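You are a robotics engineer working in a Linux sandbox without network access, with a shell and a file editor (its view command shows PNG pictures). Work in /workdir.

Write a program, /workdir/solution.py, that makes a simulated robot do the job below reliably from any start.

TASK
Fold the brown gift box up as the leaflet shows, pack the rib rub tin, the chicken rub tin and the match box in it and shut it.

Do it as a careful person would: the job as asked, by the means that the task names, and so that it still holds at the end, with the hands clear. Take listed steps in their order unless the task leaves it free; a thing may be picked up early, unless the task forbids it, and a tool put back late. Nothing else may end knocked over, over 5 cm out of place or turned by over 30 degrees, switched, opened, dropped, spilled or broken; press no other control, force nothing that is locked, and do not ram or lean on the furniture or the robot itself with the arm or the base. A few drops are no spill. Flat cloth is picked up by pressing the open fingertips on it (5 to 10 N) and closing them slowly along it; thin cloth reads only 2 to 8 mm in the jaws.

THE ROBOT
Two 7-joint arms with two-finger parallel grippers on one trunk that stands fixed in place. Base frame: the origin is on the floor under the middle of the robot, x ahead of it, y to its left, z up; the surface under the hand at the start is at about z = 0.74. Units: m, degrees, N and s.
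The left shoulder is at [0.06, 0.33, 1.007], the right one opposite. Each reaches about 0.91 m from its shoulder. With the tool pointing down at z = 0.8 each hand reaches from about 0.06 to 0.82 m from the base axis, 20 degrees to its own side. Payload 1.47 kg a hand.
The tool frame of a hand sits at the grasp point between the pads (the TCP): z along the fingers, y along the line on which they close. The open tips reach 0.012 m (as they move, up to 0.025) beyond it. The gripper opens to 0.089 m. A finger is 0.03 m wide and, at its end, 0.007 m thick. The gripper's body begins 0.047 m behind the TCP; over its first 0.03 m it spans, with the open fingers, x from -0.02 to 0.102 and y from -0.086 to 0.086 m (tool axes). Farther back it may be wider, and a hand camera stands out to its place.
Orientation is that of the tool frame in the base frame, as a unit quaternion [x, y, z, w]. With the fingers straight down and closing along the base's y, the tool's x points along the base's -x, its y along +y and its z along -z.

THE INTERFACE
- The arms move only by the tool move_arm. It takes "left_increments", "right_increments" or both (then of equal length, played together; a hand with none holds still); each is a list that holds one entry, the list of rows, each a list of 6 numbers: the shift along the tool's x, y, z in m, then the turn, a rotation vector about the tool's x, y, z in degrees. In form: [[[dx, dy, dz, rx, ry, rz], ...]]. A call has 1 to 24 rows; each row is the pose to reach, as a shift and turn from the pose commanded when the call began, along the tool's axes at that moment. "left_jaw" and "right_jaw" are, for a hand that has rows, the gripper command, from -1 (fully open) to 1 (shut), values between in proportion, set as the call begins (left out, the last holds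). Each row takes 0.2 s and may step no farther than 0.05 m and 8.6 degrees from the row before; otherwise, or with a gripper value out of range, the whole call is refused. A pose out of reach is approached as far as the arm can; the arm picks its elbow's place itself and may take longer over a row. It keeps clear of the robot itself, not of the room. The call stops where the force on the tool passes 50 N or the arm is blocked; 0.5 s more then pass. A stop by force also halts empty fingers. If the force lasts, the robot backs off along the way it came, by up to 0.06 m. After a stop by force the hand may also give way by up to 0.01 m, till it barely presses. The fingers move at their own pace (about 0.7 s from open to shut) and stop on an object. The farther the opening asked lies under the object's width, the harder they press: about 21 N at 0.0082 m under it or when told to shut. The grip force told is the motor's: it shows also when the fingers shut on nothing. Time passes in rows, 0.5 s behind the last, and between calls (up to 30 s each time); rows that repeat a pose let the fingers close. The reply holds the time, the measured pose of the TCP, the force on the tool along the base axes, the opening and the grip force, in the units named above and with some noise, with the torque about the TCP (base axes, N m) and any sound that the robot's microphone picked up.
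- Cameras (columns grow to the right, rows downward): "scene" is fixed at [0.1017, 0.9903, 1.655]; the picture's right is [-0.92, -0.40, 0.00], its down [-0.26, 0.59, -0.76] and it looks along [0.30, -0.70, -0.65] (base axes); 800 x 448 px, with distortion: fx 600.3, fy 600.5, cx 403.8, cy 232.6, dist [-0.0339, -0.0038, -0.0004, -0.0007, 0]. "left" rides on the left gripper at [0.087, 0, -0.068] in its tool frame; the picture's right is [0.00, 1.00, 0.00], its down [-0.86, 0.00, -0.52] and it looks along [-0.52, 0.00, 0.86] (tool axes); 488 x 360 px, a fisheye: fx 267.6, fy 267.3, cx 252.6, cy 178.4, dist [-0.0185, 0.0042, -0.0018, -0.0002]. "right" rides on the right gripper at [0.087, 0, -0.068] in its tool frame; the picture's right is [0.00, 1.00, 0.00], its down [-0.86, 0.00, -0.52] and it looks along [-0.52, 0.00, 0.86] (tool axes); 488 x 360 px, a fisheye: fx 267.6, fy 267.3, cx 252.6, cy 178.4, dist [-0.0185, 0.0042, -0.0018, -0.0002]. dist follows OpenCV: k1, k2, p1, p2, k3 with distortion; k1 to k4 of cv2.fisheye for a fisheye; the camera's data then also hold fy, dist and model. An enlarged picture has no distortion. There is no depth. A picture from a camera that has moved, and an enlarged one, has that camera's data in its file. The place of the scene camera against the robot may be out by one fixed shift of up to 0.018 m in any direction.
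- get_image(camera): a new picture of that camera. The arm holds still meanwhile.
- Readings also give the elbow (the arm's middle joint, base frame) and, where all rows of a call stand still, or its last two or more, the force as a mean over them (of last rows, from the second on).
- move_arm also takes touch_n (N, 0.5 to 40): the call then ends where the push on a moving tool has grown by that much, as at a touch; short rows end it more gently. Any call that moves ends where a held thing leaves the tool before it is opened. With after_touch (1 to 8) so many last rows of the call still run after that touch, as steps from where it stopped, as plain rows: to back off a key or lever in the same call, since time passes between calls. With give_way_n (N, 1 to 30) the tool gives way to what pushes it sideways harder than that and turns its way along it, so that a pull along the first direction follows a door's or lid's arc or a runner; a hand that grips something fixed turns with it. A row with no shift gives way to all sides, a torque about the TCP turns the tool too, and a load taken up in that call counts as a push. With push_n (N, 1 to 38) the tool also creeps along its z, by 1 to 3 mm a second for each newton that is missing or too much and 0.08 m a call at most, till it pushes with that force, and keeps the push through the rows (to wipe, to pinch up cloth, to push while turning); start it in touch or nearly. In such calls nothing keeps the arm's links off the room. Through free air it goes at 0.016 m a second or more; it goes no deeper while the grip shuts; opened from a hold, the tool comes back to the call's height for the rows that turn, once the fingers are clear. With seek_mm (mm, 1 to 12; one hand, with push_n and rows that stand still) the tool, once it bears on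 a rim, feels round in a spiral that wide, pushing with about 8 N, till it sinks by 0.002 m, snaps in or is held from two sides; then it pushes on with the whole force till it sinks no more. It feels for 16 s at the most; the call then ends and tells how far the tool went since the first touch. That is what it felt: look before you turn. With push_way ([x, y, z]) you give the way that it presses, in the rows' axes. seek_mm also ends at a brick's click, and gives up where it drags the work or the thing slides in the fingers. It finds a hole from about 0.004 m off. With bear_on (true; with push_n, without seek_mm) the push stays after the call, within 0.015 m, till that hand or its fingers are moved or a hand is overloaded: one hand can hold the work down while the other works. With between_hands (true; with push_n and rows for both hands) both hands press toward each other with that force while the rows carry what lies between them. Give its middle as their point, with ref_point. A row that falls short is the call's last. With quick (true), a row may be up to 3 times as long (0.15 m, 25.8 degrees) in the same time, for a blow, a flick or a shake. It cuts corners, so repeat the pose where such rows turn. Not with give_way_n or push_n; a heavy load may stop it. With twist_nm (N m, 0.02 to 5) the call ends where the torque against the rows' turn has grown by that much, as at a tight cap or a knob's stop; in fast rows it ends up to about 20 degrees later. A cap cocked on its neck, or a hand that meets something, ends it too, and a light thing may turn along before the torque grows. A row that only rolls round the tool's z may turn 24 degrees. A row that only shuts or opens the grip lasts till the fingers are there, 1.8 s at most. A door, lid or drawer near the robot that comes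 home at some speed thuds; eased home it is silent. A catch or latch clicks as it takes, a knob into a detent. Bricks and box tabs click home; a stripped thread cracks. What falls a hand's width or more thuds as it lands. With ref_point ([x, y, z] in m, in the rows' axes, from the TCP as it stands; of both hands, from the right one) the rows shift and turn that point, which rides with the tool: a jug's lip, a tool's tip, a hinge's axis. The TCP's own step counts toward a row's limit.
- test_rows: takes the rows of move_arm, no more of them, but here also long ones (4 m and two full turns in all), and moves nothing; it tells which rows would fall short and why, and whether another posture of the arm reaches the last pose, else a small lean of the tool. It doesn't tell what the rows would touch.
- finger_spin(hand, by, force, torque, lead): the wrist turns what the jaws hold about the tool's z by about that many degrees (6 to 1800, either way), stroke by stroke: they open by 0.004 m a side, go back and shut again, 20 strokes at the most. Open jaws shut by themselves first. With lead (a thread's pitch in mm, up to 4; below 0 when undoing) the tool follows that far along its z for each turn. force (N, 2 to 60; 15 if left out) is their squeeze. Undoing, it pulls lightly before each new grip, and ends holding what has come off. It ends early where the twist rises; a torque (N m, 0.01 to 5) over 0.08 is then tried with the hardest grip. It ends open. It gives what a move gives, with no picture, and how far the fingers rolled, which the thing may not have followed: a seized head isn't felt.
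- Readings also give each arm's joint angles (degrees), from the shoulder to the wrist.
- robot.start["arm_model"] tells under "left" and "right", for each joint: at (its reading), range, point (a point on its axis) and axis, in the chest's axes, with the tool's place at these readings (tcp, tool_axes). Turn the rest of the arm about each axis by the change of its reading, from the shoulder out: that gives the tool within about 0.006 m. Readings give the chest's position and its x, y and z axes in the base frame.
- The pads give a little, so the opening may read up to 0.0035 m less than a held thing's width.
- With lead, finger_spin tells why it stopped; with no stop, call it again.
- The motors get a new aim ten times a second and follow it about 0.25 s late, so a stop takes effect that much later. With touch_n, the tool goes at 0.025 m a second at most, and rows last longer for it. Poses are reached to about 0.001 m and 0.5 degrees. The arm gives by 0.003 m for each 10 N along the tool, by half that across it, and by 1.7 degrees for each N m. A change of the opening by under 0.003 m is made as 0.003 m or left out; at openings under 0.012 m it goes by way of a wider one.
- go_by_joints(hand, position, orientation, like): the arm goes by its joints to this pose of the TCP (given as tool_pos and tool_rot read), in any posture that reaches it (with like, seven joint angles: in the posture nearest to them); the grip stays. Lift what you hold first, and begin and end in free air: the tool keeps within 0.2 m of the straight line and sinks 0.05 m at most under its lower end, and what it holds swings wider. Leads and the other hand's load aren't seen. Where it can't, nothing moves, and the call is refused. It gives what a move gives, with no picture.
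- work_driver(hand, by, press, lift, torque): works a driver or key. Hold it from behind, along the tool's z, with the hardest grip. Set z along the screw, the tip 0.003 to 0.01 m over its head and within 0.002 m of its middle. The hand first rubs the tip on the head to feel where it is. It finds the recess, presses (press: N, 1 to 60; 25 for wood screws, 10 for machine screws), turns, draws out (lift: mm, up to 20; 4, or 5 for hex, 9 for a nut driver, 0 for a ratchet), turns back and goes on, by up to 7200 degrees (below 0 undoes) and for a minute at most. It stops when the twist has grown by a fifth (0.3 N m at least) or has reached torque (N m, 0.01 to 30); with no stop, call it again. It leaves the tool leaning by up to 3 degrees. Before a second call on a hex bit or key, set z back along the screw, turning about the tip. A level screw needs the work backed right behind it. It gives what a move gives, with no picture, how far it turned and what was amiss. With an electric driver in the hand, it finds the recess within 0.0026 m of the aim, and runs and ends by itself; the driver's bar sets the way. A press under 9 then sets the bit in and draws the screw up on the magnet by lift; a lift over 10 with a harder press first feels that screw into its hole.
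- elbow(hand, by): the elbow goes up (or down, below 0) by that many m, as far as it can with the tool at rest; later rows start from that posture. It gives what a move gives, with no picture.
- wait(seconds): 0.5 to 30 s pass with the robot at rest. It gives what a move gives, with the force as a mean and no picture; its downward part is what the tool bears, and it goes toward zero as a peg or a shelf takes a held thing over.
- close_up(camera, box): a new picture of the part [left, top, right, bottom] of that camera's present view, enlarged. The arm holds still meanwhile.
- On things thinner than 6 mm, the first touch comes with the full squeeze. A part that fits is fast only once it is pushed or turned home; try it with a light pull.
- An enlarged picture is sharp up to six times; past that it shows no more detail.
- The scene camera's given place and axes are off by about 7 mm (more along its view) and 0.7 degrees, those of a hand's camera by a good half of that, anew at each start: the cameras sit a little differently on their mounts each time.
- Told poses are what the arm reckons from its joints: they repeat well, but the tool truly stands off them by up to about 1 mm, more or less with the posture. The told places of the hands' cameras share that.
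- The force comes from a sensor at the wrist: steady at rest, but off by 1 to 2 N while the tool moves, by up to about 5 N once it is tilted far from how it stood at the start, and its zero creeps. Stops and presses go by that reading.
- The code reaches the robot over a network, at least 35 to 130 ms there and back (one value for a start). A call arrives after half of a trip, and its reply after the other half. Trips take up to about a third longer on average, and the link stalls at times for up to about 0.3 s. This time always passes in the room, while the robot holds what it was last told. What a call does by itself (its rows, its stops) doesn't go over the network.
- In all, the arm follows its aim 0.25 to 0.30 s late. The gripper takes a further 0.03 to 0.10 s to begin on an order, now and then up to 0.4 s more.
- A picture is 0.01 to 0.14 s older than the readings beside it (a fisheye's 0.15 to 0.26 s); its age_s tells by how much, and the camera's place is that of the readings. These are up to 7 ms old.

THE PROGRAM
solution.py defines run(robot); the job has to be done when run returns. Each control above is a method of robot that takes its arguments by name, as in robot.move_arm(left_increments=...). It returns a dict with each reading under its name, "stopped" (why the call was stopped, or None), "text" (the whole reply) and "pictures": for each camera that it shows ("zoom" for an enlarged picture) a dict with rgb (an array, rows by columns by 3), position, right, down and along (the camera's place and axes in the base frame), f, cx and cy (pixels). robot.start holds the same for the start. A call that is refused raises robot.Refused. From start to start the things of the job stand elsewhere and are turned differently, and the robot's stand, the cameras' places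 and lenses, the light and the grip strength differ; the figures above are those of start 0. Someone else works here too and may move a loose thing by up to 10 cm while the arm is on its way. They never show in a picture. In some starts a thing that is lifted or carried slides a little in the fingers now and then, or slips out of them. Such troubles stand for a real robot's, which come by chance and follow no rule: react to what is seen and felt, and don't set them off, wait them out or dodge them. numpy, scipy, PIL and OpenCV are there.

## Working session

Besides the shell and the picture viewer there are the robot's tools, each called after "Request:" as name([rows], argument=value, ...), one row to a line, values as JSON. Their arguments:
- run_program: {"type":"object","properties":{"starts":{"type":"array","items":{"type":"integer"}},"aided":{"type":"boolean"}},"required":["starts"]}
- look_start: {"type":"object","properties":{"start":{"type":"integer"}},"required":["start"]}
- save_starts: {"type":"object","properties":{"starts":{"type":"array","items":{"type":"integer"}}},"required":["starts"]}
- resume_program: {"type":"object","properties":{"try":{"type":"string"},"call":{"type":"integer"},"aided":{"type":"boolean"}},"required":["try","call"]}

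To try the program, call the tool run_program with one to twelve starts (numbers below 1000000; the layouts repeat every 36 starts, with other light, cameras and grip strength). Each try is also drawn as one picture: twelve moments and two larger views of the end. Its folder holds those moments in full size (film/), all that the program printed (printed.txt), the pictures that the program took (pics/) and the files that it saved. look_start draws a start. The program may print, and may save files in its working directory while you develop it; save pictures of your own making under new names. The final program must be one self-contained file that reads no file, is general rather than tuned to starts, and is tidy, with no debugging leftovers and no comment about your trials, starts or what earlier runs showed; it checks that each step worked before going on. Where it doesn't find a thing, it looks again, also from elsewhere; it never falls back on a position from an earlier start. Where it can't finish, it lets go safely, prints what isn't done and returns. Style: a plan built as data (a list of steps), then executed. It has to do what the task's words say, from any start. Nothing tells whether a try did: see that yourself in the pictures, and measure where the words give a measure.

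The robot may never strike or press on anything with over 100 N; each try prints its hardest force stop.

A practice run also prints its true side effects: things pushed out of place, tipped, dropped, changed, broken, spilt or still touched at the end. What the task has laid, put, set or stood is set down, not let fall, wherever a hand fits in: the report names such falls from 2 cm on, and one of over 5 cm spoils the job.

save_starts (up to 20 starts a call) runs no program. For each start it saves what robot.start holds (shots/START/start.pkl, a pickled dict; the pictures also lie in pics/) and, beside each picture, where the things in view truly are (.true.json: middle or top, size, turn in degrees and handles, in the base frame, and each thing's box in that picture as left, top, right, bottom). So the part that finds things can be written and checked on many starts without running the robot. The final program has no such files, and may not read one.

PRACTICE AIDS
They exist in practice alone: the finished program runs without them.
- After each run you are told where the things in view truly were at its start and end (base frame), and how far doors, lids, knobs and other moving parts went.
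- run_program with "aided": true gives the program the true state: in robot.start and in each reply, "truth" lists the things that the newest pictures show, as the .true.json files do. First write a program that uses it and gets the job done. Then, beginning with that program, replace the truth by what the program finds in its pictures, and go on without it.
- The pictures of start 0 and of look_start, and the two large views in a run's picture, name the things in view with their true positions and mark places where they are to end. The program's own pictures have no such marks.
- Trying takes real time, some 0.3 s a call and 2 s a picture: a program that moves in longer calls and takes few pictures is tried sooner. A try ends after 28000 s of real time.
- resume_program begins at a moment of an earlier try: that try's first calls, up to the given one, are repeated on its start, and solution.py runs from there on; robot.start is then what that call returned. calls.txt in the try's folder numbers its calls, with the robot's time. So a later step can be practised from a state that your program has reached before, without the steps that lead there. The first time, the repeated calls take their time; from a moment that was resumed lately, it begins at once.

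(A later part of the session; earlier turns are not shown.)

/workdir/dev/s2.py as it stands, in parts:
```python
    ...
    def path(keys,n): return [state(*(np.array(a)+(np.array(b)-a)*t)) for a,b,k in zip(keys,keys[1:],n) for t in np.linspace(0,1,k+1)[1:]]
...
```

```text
truly, at the start (base frame, m): brown gift box middle [0.386, 0.017, 0.741], turned -85.0 degrees; rib rub tin middle [0.502, -0.292, 0.748], turned -178.0 degrees; brown gift box inside top [0.39, 0.017, 0.743], turned -85.0 degrees; chicken rub tin middle [0.624, -0.354, 0.748], turned 164.0 degrees; match box middle [0.471, 0.382, 0.748], turned 41.0 degrees; brown gift box left back ear middle [0.475, 0.16, 0.741], turned to 0.0 degrees (shut 90.0, open 0.0); brown gift box left outer wall middle [0.373, 0.161, 0.741], turned to 0.0 degrees (shut 90.0, open 0.0); brown gift box left wall top middle [0.37, 0.201, 0.741], turned to 0.0 degrees (shut 90.0, open 0.0); brown gift box right inner wall middle [0.406, -0.206, 0.741], turned to 0.0 degrees (shut 90.0, open 0.0); brown gift box right wall top middle [0.403, -0.167, 0.741], turned to 0.0 degrees (shut 90.0, open 0.0); brown gift box left inner wall middle [0.366, 0.24, 0.741], turned to 0.0 degrees (shut 90.0, open 0.0); brown gift box right outer wall middle [0.399, -0.128, 0.741], turned to -0.0 degrees (shut 90.0, open 0.0); brown gift box right back ear middle [0.499, -0.109, 0.741], turned to 0.0 degrees (shut 90.0, open 0.0); brown gift box left lid wing middle [0.579, 0.159, 0.741], turned to 0.0 degrees (shut 90.0, open 0.0); brown gift box left front ear middle [0.273, 0.142, 0.741], turned to -0.0 degrees (shut 90.0, open 0.0); brown gift box right front ear middle [0.297, -0.127, 0.741], turned to -0.0 degrees (shut 90.0,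 open 0.0)
truly, at the end (base frame, m): brown gift box right wall top middle [0.473, -0.105, 0.815], turned to 87.7 degrees (shut 90.0, open 0.0); brown gift box left wall top middle [0.476, 0.106, 0.815], turned to 88.4 degrees (shut 90.0, open 0.0); brown gift box right outer wall middle [0.473, -0.108, 0.778], turned to 89.6 degrees (shut 90.0, open 0.0); brown gift box right lid wing middle [0.474, -0.097, 0.785], turned to 89.2 degrees (shut 90.0, open 0.0); brown gift box left outer wall middle [0.476, 0.109, 0.778], turned to 89.6 degrees (shut 90.0, open 0.0); brown gift box left lid wing middle [0.476, 0.098, 0.785], turned to 89.2 degrees (shut 90.0, open 0.0); brown gift box right inner wall middle [0.473, -0.101, 0.779], turned to 91.8 degrees (shut 90.0, open 0.0); brown gift box left inner wall middle [0.476, 0.102, 0.779], turned to 91.0 degrees (shut 90.0, open 0.0); brown gift box front wall middle [0.408, 0.001, 0.778], turned to 89.3 degrees (shut 90.0, open 0.0); brown gift box lid middle [0.475, 0.0, 0.813], turned to 90.2 degrees (shut 90.0, open 0.0)
truly, parts that move: brown gift box left back ear turns from 90 (shut) to 0 (open) degrees: 0 at the start, -4.4 to 166.6 on the way, 89.6 at the end; brown gift box left outer wall turns from 90 (shut) to 0 (open) degrees: 0 at the start, -0.2 to 90.3 on the way, 89.6 at the end; brown gift box left wall top turns from 90 (shut) to 0 (open) degrees: 0 at the start, 0 to 99.5 on the way, 88.4 at the end; brown gift box right inner wall turns from 90 (shut) to 0 (open) degrees: 0 at the start, 0 to 108.9 on the way, 91.8 at the end; brown gift box right wall top turns from 90 (shut) to 0 (open) degrees: 0 at the start, 0 to 99.9 on the way, 87.7 at the end; brown gift box left inner wall turns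 from 90 (shut) to 0 (open) degrees: 0 at the start, 0 to 109.2 on the way, 91 at the end; brown gift box right outer wall turns from 90 (shut) to 0 (open) degrees: -0 at the start, -0 to 90.3 on the way, 89.6 at the end; brown gift box right back ear turns from 90 (shut) to 0 (open) degrees: 0 at the start, -1 to 171.8 on the way, 89.6 at the end
The box is folded, packed and shut.
```

```bash
cd /workdir && cat > /tmp/mont.py <<'EOF'
import sys,glob,os,cv2,numpy as np
run=sys.argv[1]
tiles=[]
for d in sorted(glob.glob(f'runs/{run}_start*')):
    pics=sorted(glob.glob(d+'/pics/*_left.png')+glob.glob(d+'/pics/*_right.png'))
    nums=[int(os.path.basename(p)[:3]) for p in pics]
    singles=[n for n in nums if n-1 not in nums and n+1 not in nums]
    after=[p for p,n in zip(pics,nums) if n>singles[-1]]
    ims=[cv2.resize(cv2.imread(p)[70:270,130:370],None,fx=1.3,fy=1.3,interpolation=cv2.INTER_CUBIC) for p in (after[2],after[-2])]
    im=np.hstack(ims)
    cv2.putText(im,d[-3:],(10,30),0,.8,(0,255,255),2)
    tiles.append(im)
while len(tiles)%3: tiles.append(np.zeros_like(tiles[0]))
cv2.imwrite(f'/tmp/mont_{run}.png',np.vstack([np.hstack(tiles[i:i+3]) for i in range(0,len(tiles),3)]))
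EOF
python3 /tmp/mont.py 074; sed -n 1,110p runs/074_start220/calls.txt | cut -c1-200 | sed -n 55,110p; sed -n 1056,1113p solution.py
```

```text
55 75.9 s move_arm
56 77.9 s move_arm
57 80.1 s move_arm
58 85.5 s move_arm
59 88.9 s move_arm
60 90.0 s move_arm
61 92.2 s move_arm
62 93.3 s wait
63 93.4 s get_image
64 93.7 s get_image
65 96.1 s move_arm
66 97.4 s move_arm
67 99.6 s move_arm
68 101.4 s move_arm
69 102.6 s move_arm
70 105.6 s move_arm
71 106.7 s wait
72 106.7 s get_image
73 106.8 s get_image
74 110.3 s move_arm
75 112.5 s move_arm
76 113.9 s move_arm
77 116.6 s go_by_joints
78 118.4 s move_arm
79 121.4 s move_arm
80 122.4 s move_arm
81 123.3 s move_arm
82 124.5 s move_arm
83 126.2 s move_arm
84 128.5 s go_by_joints
85 131.6 s go_by_joints
86 132.6 s wait
87 132.7 s get_image
88 132.8 s get_image
89 135.4 s move_arm
90 136.9 s move_arm
91 139.1 s move_arm
92 141.1 s move_arm
93 142.8 s move_arm
94 145.1 s move_arm
95 146.1 s wait
96 146.2 s get_image
97 146.3 s get_image
98 149.7 s move_arm
99 151.9 s move_arm
100 153.3 s move_arm
101 156.0 s go_by_joints
102 157.8 s move_arm
103 160.8 s move_arm
104 161.8 s move_arm
105 162.8 s move_arm
106 163.8 s move_arm
107 164.8 s move_arm
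108 165.8 s move_arm
109 167.2 s move_arm
110 168.6 s move_arm
    def bring_to_edge(self):
        """Turns and drags the blank till its front wall sticks out over the table's edge."""
        for _ in range(STROKES):
            self.make_room()
            self.stand_by(*HANDS)
            stroke = self.next_stroke(self.look())
            if not stroke:
                return
            self.stroke(stroke.spots, stroke.force, stroke.lean)
            self.box = stroke.stations[-1]
            self.look()
        raise Failed('the blank does not follow the finger')

    # ------------------------------------------------------------ folding

    def raise_front(self):
        """The left hand holds the floor down; the right one hooks the front wall from below and creases it."""
        arms = self.arms
        if self.box.angle('front') > 35:
            self.hold(Job.hold_front, 'right')
        else:
            self.bring_to_edge()
            self.hook_front()
        box = self.box
        nearer = np.array([min(0, 0.48 - box.c[0]), 0, -0.002])
        self.box, self.held = box.bent(front=71), (Job.hold_front, 'right')
        arms.move({'right': [on_front(box.bent(front=a)).shifted(nearer * np.clip((a - 71) / 30, 0, 1))
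                             for a in [*steps(box.angle('front'), 143, 7), 143, 143, *steps(143, 71, 8)]]})
        arms.grip({'right': 0.02})
        arms.move({'right': [on_front(self.look())]}, free=True)
        arms.grip({'right': 0})
        arms.has('right', PINCHED, 0.0012, 'the front wall')

    def hook_front(self):
        arms, box, opening = self.arms, self.box, 0.058
        pinch, out = on_front(box.bent(front=68)), box.V(0, -1, 0)

        def hook(angle, depth, gap):
            rim = box.bent(front=angle).P(72, -139.5, 0, 'front')
            return pad(rim + (pinch.R[:, 2] * depth + out * gap) / 1000, pinch.R, opening, out)

        def on_floor(z):
            return tip(box.P(-50, -5, z), rot(box.V(1, 0, 0), -10) @ pointing(-UP, box.V(0, 1, 0)), 0.08)

        arms.move({'left': [on_floor(60), on_floor(10)]}, {'left': 0.08})
        arms.bear_down('left', 20)
        below = hook(0, 13, 8)
        arms.go('right', below.shifted(box.V(0, 0.04, 0.12)), 'hook')
        arms.move({'right': [below.shifted(UP * 0.045), below]}, {'right': opening}, step=0.025)
        arms.move({'right': [hook(0, 13, 0)] * 2 + [hook(10, 13, -1.5), hook(25, 15, -1.5), pinch]}, step=0.007)
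        for opening in (0.046, 0.034, 0.022, 0.012, 0):
            arms.grip({'right': opening})
        self.box = box.bent(front=68)
        self.draw_back('left')
        if arms.opening('right') < 0.001:
            self.box = box
        arms.has('right', PINCHED, 0.0012, 'the front wall')
```

View /tmp/mont_074.png

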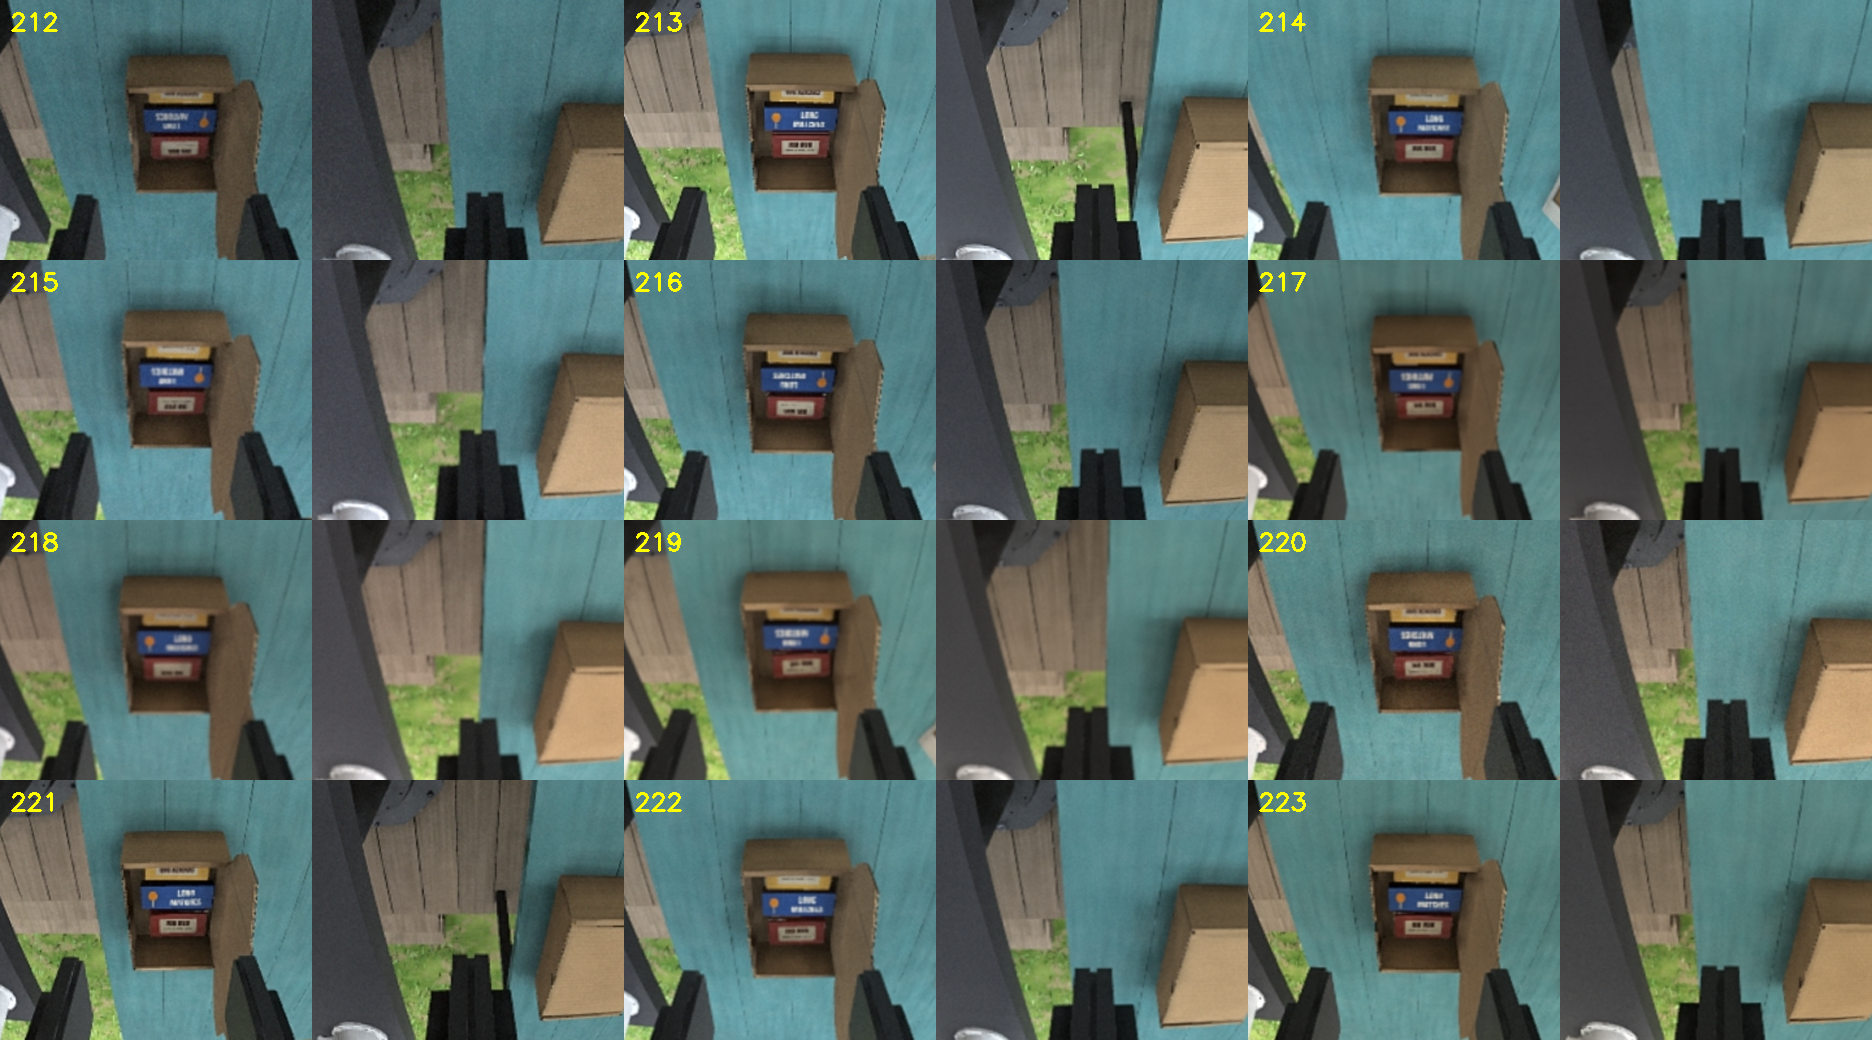

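```bash
cd /workdir && ls runs/074_start220/pics | grep png | sed -n 8,30p | tr '\n' ' '; python3 - <<'EOF'
import cv2,glob,os,numpy as np
d='runs/074_start220/pics/'
ps=sorted(glob.glob(d+'*t.png'))
ns=[int(os.path.basename(p)[:3]) for p in ps]
print(ns[:30])
EOF
ls runs/074_start220/film; sed -n 600,697p solution.py
```

```text
015_left.png 016_right.png 019_left.png 020_right.png 024_right.png 037_right.png 053_left.png 054_right.png 064_left.png 065_right.png 077_left.png 078_right.png 088_left.png 089_right.png 107_left.png 108_right.png 117_left.png 118_right.png 140_left.png 141_right.png 158_left.png 159_right.png 167_left.png [0, 0, 6, 7, 10, 11, 15, 16, 19, 20, 24, 37, 53, 54, 64, 65, 77, 78, 88, 89, 107, 108, 117, 118, 140, 141, 158, 159, 167, 168]
00_0s.png
01_27s.png
02_56s.png
03_85s.png
04_110s.png
05_139s.png
06_187s.png
07_246s.png
08_308s.png
09_383s.png
10_504s.png
11_616s.png
    def call(self, control, **arguments):
        try:
            self.reply = getattr(self.robot, control)(**arguments)
        except self.robot.Refused as refusal:
            raise Failed(f'the robot refused a move ({refusal})') from None
        self.clicks += self.reply['text'].count('click')
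        return self.reply['stopped']

    def check_holds(self):
        for hand, width in list(self.holding.items()):
            if self.opening(hand) < width / 2:
                del self.holding[hand]
                raise Failed(f'the {hand} hand lost its hold')

    def reached(self, row, distance, angle):
        """Whether the hands stand at these poses, but for what they yield to the force on them."""
        return all(self.pose(hand).near(pose.shifted(self.force(hand) * GIVE), distance, angle)
                   for hand, pose in row.items())

    def play(self, rows, jaws, **options):
        """One call of move_arm; gives why it was stopped, if it was."""
        for hand in rows[0]:
            options[f'{hand}_increments'] = [[increment(self.aim[hand], row[hand]) for row in rows]]
            if hand in jaws:
                options[f'{hand}_jaw'] = float(np.clip(1 - 2 * jaws[hand] / WIDE, -1, 1))
                self.holding.pop(hand, None)
        stopped = self.call('move_arm', **options)
        if not (stopped or 'push_n' in options or self.reached(rows[-1], 0.015, 6)):
            stopped = 'at the end of its reach'
        for hand, pose in rows[-1].items():
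            self.aim[hand] = self.pose(hand) if stopped else pose
            if stopped or not self.reached({hand: pose}, 0.004, 2):
                self.unsure.add(hand)
        self.check_holds()
        require(not stopped or 'left the tool' in stopped or 'as was asked' in stopped, f'the arm was {stopped}')
        return stopped

    def move(self, ways, jaws=(), step=0.045, turn=8.4, free=False, **options):
        """Leads hands along lists of poses; gives whether a touch ended that. `free` ways end in free air."""
        rows = paced(self.aim, ways, step, turn)
        for _ in range(8):
            stopped = self.play(rows[:24], jaws, **options)
            if stopped and 'as was asked' in stopped:
                return True
            rows, jaws = rows[int(stopped.split()[3]) - 1 if stopped else 24:], ()
            if not rows:
                break
            rows = paced(self.aim, {hand: [row[hand] for row in rows] for hand in ways}, step, turn)
        require(not rows, 'a move did not come to its end')
        if free:
            self.aim.update({hand: self.pose(hand) for hand in self.unsure & set(ways)})
            self.unsure -= set(ways)
        return False

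    def press(self, hand, way, force, **options):
        """Leads a hand along a way while it pushes straight down."""
        downward = (self.aim[hand].R.T @ -UP).tolist()
        self.play(paced(self.aim, {hand: way}, 0.045, 8.4), (), push_n=force, push_way=downward, **options)
        sunk = self.pose(hand).p - self.force(hand) * GIVE - self.aim[hand].p
        self.aim[hand] = self.aim[hand].shifted(UP * sunk[2])
        self.unsure.add(hand)

    def bear_down(self, hand, force):
        """Presses a hand down and keeps that up, without dragging sideways at what lies under it."""
        self.press(hand, [self.aim[hand]] * 8, force)
        eased = self.aim[hand].shifted(self.force(hand) * (1, 1, 0) * GIVE)
        self.press(hand, [eased] * 4, force, bear_on=True)

    def go(self, hand, pose, posture, tries=3):
        """Brings a hand through free air to a pose, with the arm in one of the postures."""
        try:
            stopped = self.call('go_by_joints', hand=hand, position=pose.p.tolist(), like=list(POSTURES[posture]),
                                orientation=Rotation.from_matrix(pose.R).as_quat().tolist())
        except Failed:
            require(tries > 1, f'the {hand} arm finds no way')
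            return self.go(hand, pose, posture, tries - 1)
        self.aim[hand] = self.pose(hand) if stopped else pose
        self.unsure.discard(hand)
        require(not stopped, f'the arm was {stopped}')

    def grip(self, jaws):
        self.move({hand: [self.aim[hand]] for hand in jaws}, jaws)

    def has(self, hand, width, leeway, what):
        """Checks by the opening that the shut jaws are on the thing meant, and keeps an eye on that from now on."""
        require(abs(self.opening(hand) - width) <= leeway, f'the {hand} hand did not get hold of {what}')
        self.holding[hand] = width

    def wait(self, seconds):
        self.call('wait', seconds=seconds)

    def views(self, hands=HANDS):
        self.wait(0.5)
        return [View(hand, self.robot.get_image(camera=hand)['pictures'][hand], self.mounts[hand]) for hand in hands]


# ---------------------------------------------------------------- the job
```

```bash
cd /workdir && grep get_image runs/074_start220/calls.txt | head -22 | tr '\n' ';'; python3 - <<'EOF'
import cv2,numpy as np
d='runs/074_start220/pics/'
rows=[np.hstack([cv2.imread(d+f'{a:03d}_left.png'),cv2.imread(d+f'{a+1:03d}_right.png')]) for a in (88,107)]
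cv2.imwrite('/tmp/s220.png',np.vstack(rows))
EOF
```

```text
5 5.9 s get_image;6 6.0 s get_image;9 8.6 s get_image;10 8.7 s get_image;13 11.3 s get_image;14 11.4 s get_image;17 14.2 s get_image;18 14.3 s get_image;21 22.2 s get_image;32 36.7 s get_image;44 57.1 s get_image;45 57.2 s get_image;53 72.3 s get_image;54 72.4 s get_image;63 93.4 s get_image;64 93.7 s get_image;72 106.7 s get_image;73 106.8 s get_image;87 132.7 s get_image;88 132.8 s get_image;96 146.2 s get_image;97 146.3 s get_image;
```

View /tmp/s220.png

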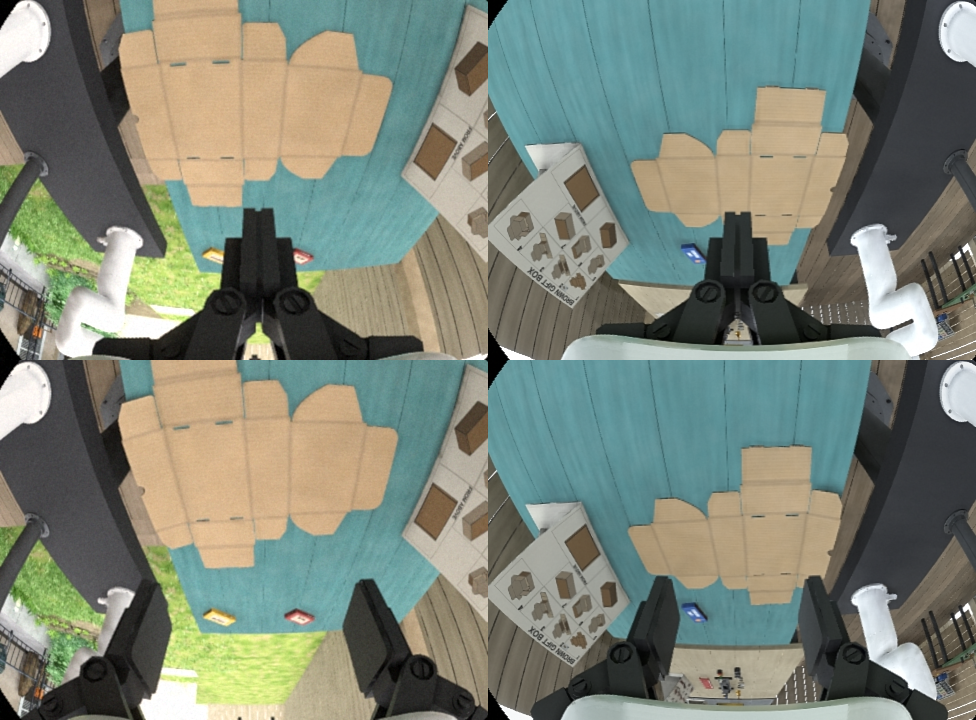

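Request:
run_program(starts=[224,225,226,227,228,229,230,231,232,233,234,235])

```text
start 224: the program ran to its end; ended at 597 s after 344 calls; force stops 0; side effects: none; picture: runs/075_start224/film.png
truly, at the start (base frame, m): brown gift box middle [0.473, -0.114, 0.741], turned -65.0 degrees; rib rub tin middle [0.348, -0.394, 0.748], turned -31.0 degrees; brown gift box inside top [0.477, -0.112, 0.743], turned -65.0 degrees; chicken rub tin middle [0.691, -0.348, 0.748], turned 67.0 degrees; match box middle [0.53, 0.338, 0.748], turned -137.0 degrees; brown gift box left back ear middle [0.507, 0.052, 0.741], turned to 0.0 degrees (shut 90.0, open 0.0); brown gift box left wall top middle [0.394, 0.053, 0.741], turned to 0.0 degrees (shut 90.0, open 0.0); brown gift box left inner wall middle [0.377, 0.089, 0.741], turned to 0.0 degrees (shut 90.0, open 0.0); brown gift box left outer wall middle [0.411, 0.017, 0.741], turned to 0.0 degrees (shut 90.0, open 0.0); brown gift box left lid wing middle [0.605, 0.087, 0.741], turned to 0.0 degrees (shut 90.0, open 0.0); brown gift box left front ear middle [0.324, -0.035, 0.741], turned to -0.0 degrees (shut 90.0, open 0.0); brown gift box back wall middle [0.567, -0.069, 0.741], turned to -0.0 degrees (shut 90.0, open 0.0); brown gift box right front ear middle [0.44, -0.279, 0.741], turned to -0.0 degrees (shut 90.0, open 0.0); brown gift box lid middle [0.658, -0.026, 0.741], turned to -0.0 degrees (shut 90.0, open 0.0); brown gift box right inner wall middle [0.57, -0.316, 0.741], turned to 0.0 degrees (shut 90.0, open 0.0); brown gift box right wall top middle [0.553, -0.28, 0.741], turned to 0.0 degrees (shut 90.0, open 0.0)
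truly, at the end (base frame, m): brown gift box left wall top middle [0.477, 0.105, 0.815], turned to 87.3 degrees (shut 90.0, open 0.0); brown gift box right wall top middle [0.478, -0.105, 0.815], turned to 87.8 degrees (shut 90.0, open 0.0); brown gift box left outer wall middle [0.477, 0.108, 0.778], turned to 89.6 degrees (shut 90.0, open 0.0); brown gift box left lid wing middle [0.477, 0.097, 0.786], turned to 89.2 degrees (shut 90.0, open 0.0); brown gift box right outer wall middle [0.478, -0.109, 0.778], turned to 89.6 degrees (shut 90.0, open 0.0); brown gift box right lid wing middle [0.478, -0.097, 0.786], turned to 89.2 degrees (shut 90.0, open 0.0); brown gift box left inner wall middle [0.477, 0.101, 0.779], turned to 92.1 degrees (shut 90.0, open 0.0); brown gift box right inner wall middle [0.478, -0.101, 0.779], turned to 91.6 degrees (shut 90.0, open 0.0); brown gift box front wall middle [0.411, 0.0, 0.778], turned to 89.3 degrees (shut 90.0, open 0.0); brown gift box lid middle [0.478, 0.0, 0.813], turned to 90.0 degrees (shut 90.0, open 0.0); brown gift box back wall middle [0.543, 0.0, 0.778], turned to 91.0 degrees (shut 90.0, open 0.0)
truly, parts that move: brown gift box left back ear turns from 90 (shut) to 0 (open) degrees: 0 at the start, -6.2 to 167.2 on the way, 89.6 at the end; brown gift box left wall top turns from 90 (shut) to 0 (open) degrees: 0 at the start, 0 to 99.7 on the way, 87.3 at the end; brown gift box left inner wall turns from 90 (shut) to 0 (open) degrees: 0 at the start, 0 to 109.3 on the way, 92.1 at the end; brown gift box left outer wall turns from 90 (shut) to 0 (open) degrees: 0 at the start, 0 to 90.3 on the way, 89.6 at the end; brown gift box left lid wing turns from 90 (shut) to 0 (open) degrees: 0 at the start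, -0.9 to 165.7 on the way, 89.2 at the end; brown gift box left front ear turns from 90 (shut) to 0 (open) degrees: -0 at the start, -1 to 172 on the way, 89.6 at the end; brown gift box back wall turns from 90 (shut) to 0 (open) degrees: -0 at the start, -0 to 91.1 on the way, 91 at the end; brown gift box right front ear turns from 90 (shut) to 0 (open) degrees: -0 at the start, -1 to 172 on the way, 89.6 at the end
The box is folded, packed and shut.

start 225: the program ran to its end; ended at 575 s after 336 calls; force stops 0; side effects: none; picture: runs/075_start225/film.png
truly, at the start (base frame, m): brown gift box middle [0.38, -0.03, 0.741], turned -84.0 degrees; rib rub tin middle [0.429, -0.397, 0.748], turned -113.0 degrees; brown gift box inside top [0.383, -0.03, 0.743], turned -84.0 degrees; chicken rub tin middle [0.624, -0.298, 0.748], turned 91.0 degrees; match box middle [0.488, 0.281, 0.748], turned 157.0 degrees; brown gift box left back ear middle [0.467, 0.114, 0.741], turned to 0.0 degrees (shut 90.0, open 0.0); brown gift box left outer wall middle [0.365, 0.114, 0.741], turned to 0.0 degrees (shut 90.0, open 0.0); brown gift box left wall top middle [0.361, 0.154, 0.741], turned to 0.0 degrees (shut 90.0, open 0.0); brown gift box left lid wing middle [0.571, 0.114, 0.741], turned to 0.0 degrees (shut 90.0, open 0.0); brown gift box left inner wall middle [0.358, 0.193, 0.741], turned to 0.0 degrees (shut 90.0, open 0.0); brown gift box back wall middle [0.482, -0.02, 0.741], turned to -0.0 degrees (shut 90.0, open 0.0); brown gift box lid middle [0.583, -0.01, 0.741], turned to -0.0 degrees (shut 90.0, open 0.0); brown gift box left front ear middle [0.265, 0.094, 0.741], turned to -0.0 degrees (shut 90.0, open 0.0); brown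 gift box right inner wall middle [0.401, -0.253, 0.741], turned to 0.0 degrees (shut 90.0, open 0.0); brown gift box right wall top middle [0.398, -0.214, 0.741], turned to 0.0 degrees (shut 90.0, open 0.0); brown gift box right outer wall middle [0.394, -0.174, 0.741], turned to -0.0 degrees (shut 90.0, open 0.0)
truly, at the end (base frame, m): brown gift box right wall top middle [0.475, -0.107, 0.815], turned to 87.3 degrees (shut 90.0, open 0.0); brown gift box left wall top middle [0.476, 0.104, 0.815], turned to 87.5 degrees (shut 90.0, open 0.0); brown gift box right outer wall middle [0.475, -0.11, 0.778], turned to 89.6 degrees (shut 90.0, open 0.0); brown gift box right lid wing middle [0.475, -0.099, 0.786], turned to 89.2 degrees (shut 90.0, open 0.0); brown gift box left outer wall middle [0.476, 0.107, 0.778], turned to 89.6 degrees (shut 90.0, open 0.0); brown gift box left lid wing middle [0.476, 0.096, 0.786], turned to 89.2 degrees (shut 90.0, open 0.0); brown gift box right inner wall middle [0.475, -0.103, 0.779], turned to 92.1 degrees (shut 90.0, open 0.0); brown gift box front wall middle [0.408, -0.001, 0.778], turned to 89.3 degrees (shut 90.0, open 0.0); brown gift box lid middle [0.476, -0.001, 0.813], turned to 89.9 degrees (shut 90.0, open 0.0)
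truly, parts that move: brown gift box left back ear turns from 90 (shut) to 0 (open) degrees: 0 at the start, -6 to 164 on the way, 89.6 at the end; brown gift box left outer wall turns from 90 (shut) to 0 (open) degrees: 0 at the start, 0 to 90.3 on the way, 89.6 at the end; brown gift box left wall top turns from 90 (shut) to 0 (open) degrees: 0 at the start, 0 to 99.5 on the way, 87.5 at the end; brown gift box left lid wing turns from 90 (shut) to 0 (open) degrees: 0 at the start, 0 to 164.3 on the way, 89.2 at the end; brown gift box left inner wall turns from 90 (shut) to 0 (open) degrees: 0 at the start, 0 to 109.6 on the way, 91.9 at the end; brown gift box back wall turns from 90 (shut) to 0 (open) degrees: -0 at the start, -0 to 91.1 on the way, 91 at the end; brown gift box lid turns from 90 (shut) to 0 (open) degrees: -0 at the start, -6.8 to 89.9 on the way, 89.9 at the end; brown gift box left front ear turns from 90 (shut) to 0 (open) degrees: -0 at the start, -1 to 172 on the way, 89.6 at the end
The box is folded, packed and shut.

start 226: the program ran to its end; ended at 644 s after 391 calls; force stops 0; side effects: none; picture: runs/075_start226/film.png
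truly, at the start (base frame, m): brown gift box middle [0.587, -0.16, 0.741], turned -21.0 degrees; rib rub tin middle [0.502, -0.477, 0.748], turned 155.0 degrees; brown gift box inside top [0.589, -0.156, 0.743], turned -21.0 degrees; chicken rub tin middle [0.769, -0.372, 0.748], turned 4.0 degrees; match box middle [0.463, 0.185, 0.748], turned -96.0 degrees; brown gift box left front ear middle [0.425, -0.208, 0.741], turned to -0.0 degrees (shut 90.0, open 0.0); brown gift box left inner wall middle [0.378, -0.081, 0.741], turned to 0.0 degrees (shut 90.0, open 0.0); brown gift box left back ear middle [0.497, -0.017, 0.741], turned to 0.0 degrees (shut 90.0, open 0.0); brown gift box front wall middle [0.551, -0.256, 0.741], turned to 0.0 degrees (shut 90.0, open 0.0); brown gift box left wall top middle [0.414, -0.095, 0.741], turned to 0.0 degrees (shut 90.0, open 0.0); brown gift box left outer wall middle [0.452, -0.109, 0.741], turned to -0.0 degrees (shut 90.0, open 0.0); brown gift box left lid wing middle [0.543, 0.076, 0.741], turned to 0.0 degrees (shut 90.0, open 0.0); brown gift box back wall middle [0.624, -0.063, 0.741], turned to -0.0 degrees (shut 90.0, open 0.0); brown gift box right front ear middle [0.678, -0.303, 0.741], turned to -0.0 degrees (shut 90.0, open 0.0); brown gift box lid middle [0.659, 0.032, 0.741], turned to 0.0 degrees (shut 90.0, open 0.0)
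truly, at the end (base frame, m): brown gift box right wall top middle [0.475, -0.106, 0.815], turned to 87.2 degrees (shut 90.0, open 0.0); brown gift box left wall top middle [0.475, 0.104, 0.815], turned to 86.8 degrees (shut 90.0, open 0.0); brown gift box right outer wall middle [0.475, -0.11, 0.778], turned to 89.6 degrees (shut 90.0, open 0.0); brown gift box right lid wing middle [0.475, -0.098, 0.786], turned to 89.2 degrees (shut 90.0, open 0.0); brown gift box left outer wall middle [0.475, 0.108, 0.778], turned to 89.6 degrees (shut 90.0, open 0.0); brown gift box left lid wing middle [0.475, 0.096, 0.786], turned to 89.2 degrees (shut 90.0, open 0.0); brown gift box right inner wall middle [0.475, -0.102, 0.779], turned to 92.2 degrees (shut 90.0, open 0.0); brown gift box left inner wall middle [0.475, 0.1, 0.779], turned to 92.7 degrees (shut 90.0, open 0.0); brown gift box front wall middle [0.408, -0.001, 0.778], turned to 89.3 degrees (shut 90.0, open 0.0); brown gift box lid middle [0.475, -0.001, 0.813], turned to 90.0 degrees (shut 90.0, open 0.0); brown gift box back wall middle [0.541, -0.001, 0.778], turned to 91.0 degrees (shut 90.0, open 0.0)
truly, parts that move: brown gift box left front ear turns from 90 (shut) to 0 (open) degrees: -0 at the start, -1 to 172 on the way, 89.6 at the end; brown gift box left inner wall turns from 90 (shut) to 0 (open) degrees: 0 at the start, 0 to 108.5 on the way, 92.7 at the end; brown gift box left back ear turns from 90 (shut) to 0 (open) degrees: 0 at the start, -5.1 to 161.9 on the way, 89.6 at the end; brown gift box front wall turns from 90 (shut) to 0 (open) degrees: 0 at the start, 0 to 91.4 on the way, 89.3 at the end; brown gift box left wall top turns from 90 (shut) to 0 (open) degrees: 0 at the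 start, 0 to 99.5 on the way, 86.8 at the end; brown gift box left outer wall turns from 90 (shut) to 0 (open) degrees: -0 at the start, -0 to 90.3 on the way, 89.6 at the end; brown gift box left lid wing turns from 90 (shut) to 0 (open) degrees: 0 at the start, -0.2 to 166.2 on the way, 89.2 at the end; brown gift box back wall turns from 90 (shut) to 0 (open) degrees: -0 at the start, -0 to 91.1 on the way, 91 at the end
Could not bring the blank to the table's edge: the left hand did not get hold of the match box.
The box is folded, packed and shut.

start 227: the program ran to its end; ended at 626 s after 363 calls; force stops 0; side effects: none; picture: runs/075_start227/film.png
truly, at the start (base frame, m): brown gift box middle [0.418, 0.133, 0.741], turned -92.0 degrees; rib rub tin middle [0.473, -0.32, 0.748], turned 98.0 degrees; brown gift box inside top [0.422, 0.133, 0.743], turned -92.0 degrees; chicken rub tin middle [0.534, -0.201, 0.748], turned -108.0 degrees; match box middle [0.537, 0.452, 0.748], turned -146.0 degrees; brown gift box left outer wall middle [0.422, 0.278, 0.741], turned to 0.0 degrees (shut 90.0, open 0.0); brown gift box left back ear middle [0.523, 0.265, 0.741], turned to 0.0 degrees (shut 90.0, open 0.0); brown gift box left wall top middle [0.423, 0.318, 0.741], turned to 0.0 degrees (shut 90.0, open 0.0); brown gift box back wall middle [0.521, 0.13, 0.741], turned to -0.0 degrees (shut 90.0, open 0.0); brown gift box left front ear middle [0.32, 0.271, 0.741], turned to -0.0 degrees (shut 90.0, open 0.0); brown gift box left inner wall middle [0.424, 0.357, 0.741], turned to 0.0 degrees (shut 90.0, open 0.0); brown gift box front wall middle [0.315, 0.136, 0.741], turned to 0.0 degrees (shut 90.0, open 0.0); brown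 gift box left lid wing middle [0.626, 0.252, 0.741], turned to 0.0 degrees (shut 90.0, open 0.0); brown gift box lid middle [0.622, 0.127, 0.741], turned to -0.0 degrees (shut 90.0, open 0.0); brown gift box right inner wall middle [0.411, -0.091, 0.741], turned to 0.0 degrees (shut 90.0, open 0.0); brown gift box right wall top middle [0.412, -0.052, 0.741], turned to 0.0 degrees (shut 90.0, open 0.0)
truly, at the end (base frame, m): brown gift box right wall top middle [0.48, -0.108, 0.815], turned to 86.9 degrees (shut 90.0, open 0.0); brown gift box left wall top middle [0.481, 0.103, 0.815], turned to 88.0 degrees (shut 90.0, open 0.0); brown gift box right lid wing middle [0.48, -0.1, 0.786], turned to 89.2 degrees (shut 90.0, open 0.0); brown gift box right outer wall middle [0.48, -0.111, 0.778], turned to 89.6 degrees (shut 90.0, open 0.0); brown gift box left outer wall middle [0.481, 0.106, 0.778], turned to 89.6 degrees (shut 90.0, open 0.0); brown gift box left lid wing middle [0.481, 0.095, 0.786], turned to 89.2 degrees (shut 90.0, open 0.0); brown gift box right inner wall middle [0.48, -0.104, 0.779], turned to 92.5 degrees (shut 90.0, open 0.0); brown gift box left inner wall middle [0.481, 0.099, 0.779], turned to 91.4 degrees (shut 90.0, open 0.0); brown gift box front wall middle [0.413, -0.002, 0.778], turned to 89.3 degrees (shut 90.0, open 0.0); brown gift box lid middle [0.48, -0.003, 0.813], turned to 89.9 degrees (shut 90.0, open 0.0)
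truly, parts that move: brown gift box left outer wall turns from 90 (shut) to 0 (open) degrees: 0 at the start, 0 to 90.3 on the way, 89.6 at the end; brown gift box left back ear turns from 90 (shut) to 0 (open) degrees: 0 at the start, -4.6 to 162.6 on the way, 89.6 at the end; brown gift box left wall top turns from 90 (shut) to 0 (open) degrees: 0 at the start, 0 to 99.5 on the way, 88 at the end; brown gift box back wall turns from 90 (shut) to 0 (open) degrees: -0 at the start, -0 to 91.1 on the way, 91 at the end; brown gift box left front ear turns from 90 (shut) to 0 (open) degrees: -0 at the start, -1 to 172 on the way, 89.6 at the end; brown gift box left inner wall turns from 90 (shut) to 0 (open) degrees: 0 at the start, 0 to 108.9 on the way, 91.4 at the end; brown gift box front wall turns from 90 (shut) to 0 (open) degrees: 0 at the start, 0 to 91.2 on the way, 89.3 at the end; brown gift box left lid wing turns from 90 (shut) to 0 (open) degrees: 0 at the start, -0.8 to 162.3 on the way, 89.2 at the end
Could not roll the left side wall in: the walls do not stand upright.
The box is folded, packed and shut.

start 228: the program ran to its end; ended at 575 s after 337 calls; force stops 0; side effects: none; picture: runs/075_start228/film.png
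truly, at the start (base frame, m): brown gift box middle [0.487, -0.042, 0.741], turned -94.0 degrees; rib rub tin middle [0.479, -0.463, 0.748], turned 100.0 degrees; brown gift box inside top [0.491, -0.043, 0.743], turned -94.0 degrees; chicken rub tin middle [0.592, -0.363, 0.748], turned 80.0 degrees; match box middle [0.486, 0.392, 0.748], turned 79.0 degrees; brown gift box left outer wall middle [0.498, 0.102, 0.741], turned to 0.0 degrees (shut 90.0, open 0.0); brown gift box left front ear middle [0.396, 0.1, 0.741], turned to -0.0 degrees (shut 90.0, open 0.0); brown gift box left wall top middle [0.501, 0.142, 0.741], turned to 0.0 degrees (shut 90.0, open 0.0); brown gift box right wall top middle [0.473, -0.227, 0.741], turned to 0.0 degrees (shut 90.0, open 0.0); brown gift box right inner wall middle [0.47, -0.266, 0.741], turned to 0.0 degrees (shut 90.0, open 0.0); brown gift box left inner wall middle [0.504, 0.181, 0.741], turned to 0.0 degrees (shut 90.0, open 0.0); brown gift box right outer wall middle [0.476, -0.187, 0.741], turned to -0.0 degrees (shut 90.0, open 0.0); brown gift box right front ear middle [0.375, -0.169, 0.741], turned to -0.0 degrees (shut 90.0, open 0.0); brown gift box left back ear middle [0.599, 0.084, 0.741], turned to 0.0 degrees (shut 90.0, open 0.0); brown gift box right back ear middle [0.578, -0.185, 0.741], turned to 0.0 degrees (shut 90.0, open 0.0); brown gift box front wall middle [0.384, -0.034, 0.741], turned to 0.0 degrees (shut 90.0, open 0.0)
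truly, at the end (base frame, m): brown gift box left wall top middle [0.474, 0.105, 0.815], turned to 87.0 degrees (shut 90.0, open 0.0); brown gift box right wall top middle [0.473, -0.105, 0.815], turned to 86.5 degrees (shut 90.0, open 0.0); brown gift box left lid wing middle [0.474, 0.098, 0.786], turned to 89.2 degrees (shut 90.0, open 0.0); brown gift box left outer wall middle [0.474, 0.109, 0.778], turned to 89.6 degrees (shut 90.0, open 0.0); brown gift box right outer wall middle [0.473, -0.108, 0.778], turned to 89.6 degrees (shut 90.0, open 0.0); brown gift box left inner wall middle [0.474, 0.102, 0.779], turned to 92.4 degrees (shut 90.0, open 0.0); brown gift box tuck flap middle [0.41, 0.0, 0.78], turned to 90.1 degrees (shut 90.0, open 0.0); brown gift box front wall middle [0.407, 0.0, 0.778], turned to 89.3 degrees (shut 90.0, open 0.0); brown gift box lid middle [0.474, 0.0, 0.814], turned to 89.6 degrees (shut 90.0, open 0.0); brown gift box back wall middle [0.54, 0.0, 0.778], turned to 91.0 degrees (shut 90.0, open 0.0)
truly, parts that move: brown gift box left outer wall turns from 90 (shut) to 0 (open) degrees: 0 at the start, 0 to 90.3 on the way, 89.6 at the end; brown gift box left front ear turns from 90 (shut) to 0 (open) degrees: -0 at the start, -1 to 172 on the way, 89.6 at the end; brown gift box left wall top turns from 90 (shut) to 0 (open) degrees: 0 at the start, 0 to 99.7 on the way, 87 at the end; brown gift box right wall top turns from 90 (shut) to 0 (open) degrees: 0 at the start, 0 to 99.6 on the way, 86.5 at the end; brown gift box right inner wall turns from 90 (shut) to 0 (open) degrees: 0 at the start, 0 to 109.1 on the way, 92.9 at the end; brown gift box left inner wall turns from 90 (shut) to 0 (open) degrees: 0 at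 the start, 0 to 109.7 on the way, 92.4 at the end; brown gift box right outer wall turns from 90 (shut) to 0 (open) degrees: -0 at the start, -0 to 90.3 on the way, 89.6 at the end; brown gift box right front ear turns from 90 (shut) to 0 (open) degrees: -0 at the start, -1 to 172 on the way, 89.6 at the end
The box is folded, packed and shut.

start 229: the program ran to its end; ended at 593 s after 345 calls; force stops 0; side effects: none; picture: runs/075_start229/film.png
truly, at the start (base frame, m): brown gift box middle [0.467, 0.087, 0.741], turned -120.0 degrees; rib rub tin middle [0.434, -0.283, 0.748], turned 102.0 degrees; brown gift box inside top [0.471, 0.085, 0.743], turned -120.0 degrees; chicken rub tin middle [0.584, -0.312, 0.748], turned 118.0 degrees; match box middle [0.556, 0.461, 0.748], turned 143.0 degrees; brown gift box left outer wall middle [0.539, 0.213, 0.741], turned to 0.0 degrees (shut 90.0, open 0.0); brown gift box left wall top middle [0.559, 0.247, 0.741], turned to 0.0 degrees (shut 90.0, open 0.0); brown gift box left inner wall middle [0.579, 0.282, 0.741], turned to 0.0 degrees (shut 90.0, open 0.0); brown gift box left back ear middle [0.623, 0.154, 0.741], turned to 0.0 degrees (shut 90.0, open 0.0); brown gift box left front ear middle [0.446, 0.255, 0.741], turned to -0.0 degrees (shut 90.0, open 0.0); brown gift box right inner wall middle [0.356, -0.107, 0.741], turned to 0.0 degrees (shut 90.0, open 0.0); brown gift box right back ear middle [0.488, -0.081, 0.741], turned to 0.0 degrees (shut 90.0, open 0.0); brown gift box right wall top middle [0.375, -0.073, 0.741], turned to 0.0 degrees (shut 90.0, open 0.0); brown gift box back wall middle [0.557, 0.036, 0.741], turned to -0.0 degrees (shut 90.0, open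 0.0); brown gift box right outer wall middle [0.395, -0.039, 0.741], turned to 0.0 degrees (shut 90.0, open 0.0); brown gift box left lid wing middle [0.707, 0.093, 0.741], turned to 0.0 degrees (shut 90.0, open 0.0)
truly, at the end (base frame, m): brown gift box left wall top middle [0.477, 0.105, 0.815], turned to 86.3 degrees (shut 90.0, open 0.0); brown gift box right wall top middle [0.478, -0.106, 0.815], turned to 88.1 degrees (shut 90.0, open 0.0); brown gift box left lid wing middle [0.477, 0.097, 0.786], turned to 89.2 degrees (shut 90.0, open 0.0); brown gift box right lid wing middle [0.478, -0.098, 0.786], turned to 89.2 degrees (shut 90.0, open 0.0); brown gift box left outer wall middle [0.477, 0.108, 0.778], turned to 89.6 degrees (shut 90.0, open 0.0); brown gift box right outer wall middle [0.478, -0.109, 0.778], turned to 89.6 degrees (shut 90.0, open 0.0); brown gift box left inner wall middle [0.477, 0.101, 0.779], turned to 93.2 degrees (shut 90.0, open 0.0); brown gift box right inner wall middle [0.478, -0.102, 0.779], turned to 91.3 degrees (shut 90.0, open 0.0); brown gift box front wall middle [0.411, -0.001, 0.778], turned to 89.3 degrees (shut 90.0, open 0.0); brown gift box lid middle [0.478, -0.001, 0.814], turned to 89.4 degrees (shut 90.0, open 0.0); brown gift box back wall middle [0.543, 0.0, 0.778], turned to 91.0 degrees (shut 90.0, open 0.0)
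truly, parts that move: brown gift box left outer wall turns from 90 (shut) to 0 (open) degrees: 0 at the start, 0 to 90.3 on the way, 89.6 at the end; brown gift box left wall top turns from 90 (shut) to 0 (open) degrees: 0 at the start, 0 to 99 on the way, 86.3 at the end; brown gift box left inner wall turns from 90 (shut) to 0 (open) degrees: 0 at the start, 0 to 109.2 on the way, 93.2 at the end; brown gift box left back ear turns from 90 (shut) to 0 (open) degrees: 0 at the start, -4.9 to 163.1 on the way, 89.6 at the end; brown gift box left front ear turns from 90 (shut) to 0 (open) degrees: -0 at the start, -1 to 172 on the way, 89.6 at the end; brown gift box right inner wall turns from 90 (shut) to 0 (open) degrees: 0 at the start, 0 to 109.5 on the way, 91.3 at the end; brown gift box right back ear turns from 90 (shut) to 0 (open) degrees: 0 at the start, -1 to 169.6 on the way, 89.6 at the end; brown gift box right wall top turns from 90 (shut) to 0 (open) degrees: 0 at the start, 0 to 99.6 on the way, 88.1 at the end
The box is folded, packed and shut.

start 230: the program ran to its end; ended at 549 s after 325 calls; force stops 0; side effects: none; picture: runs/075_start230/film.png
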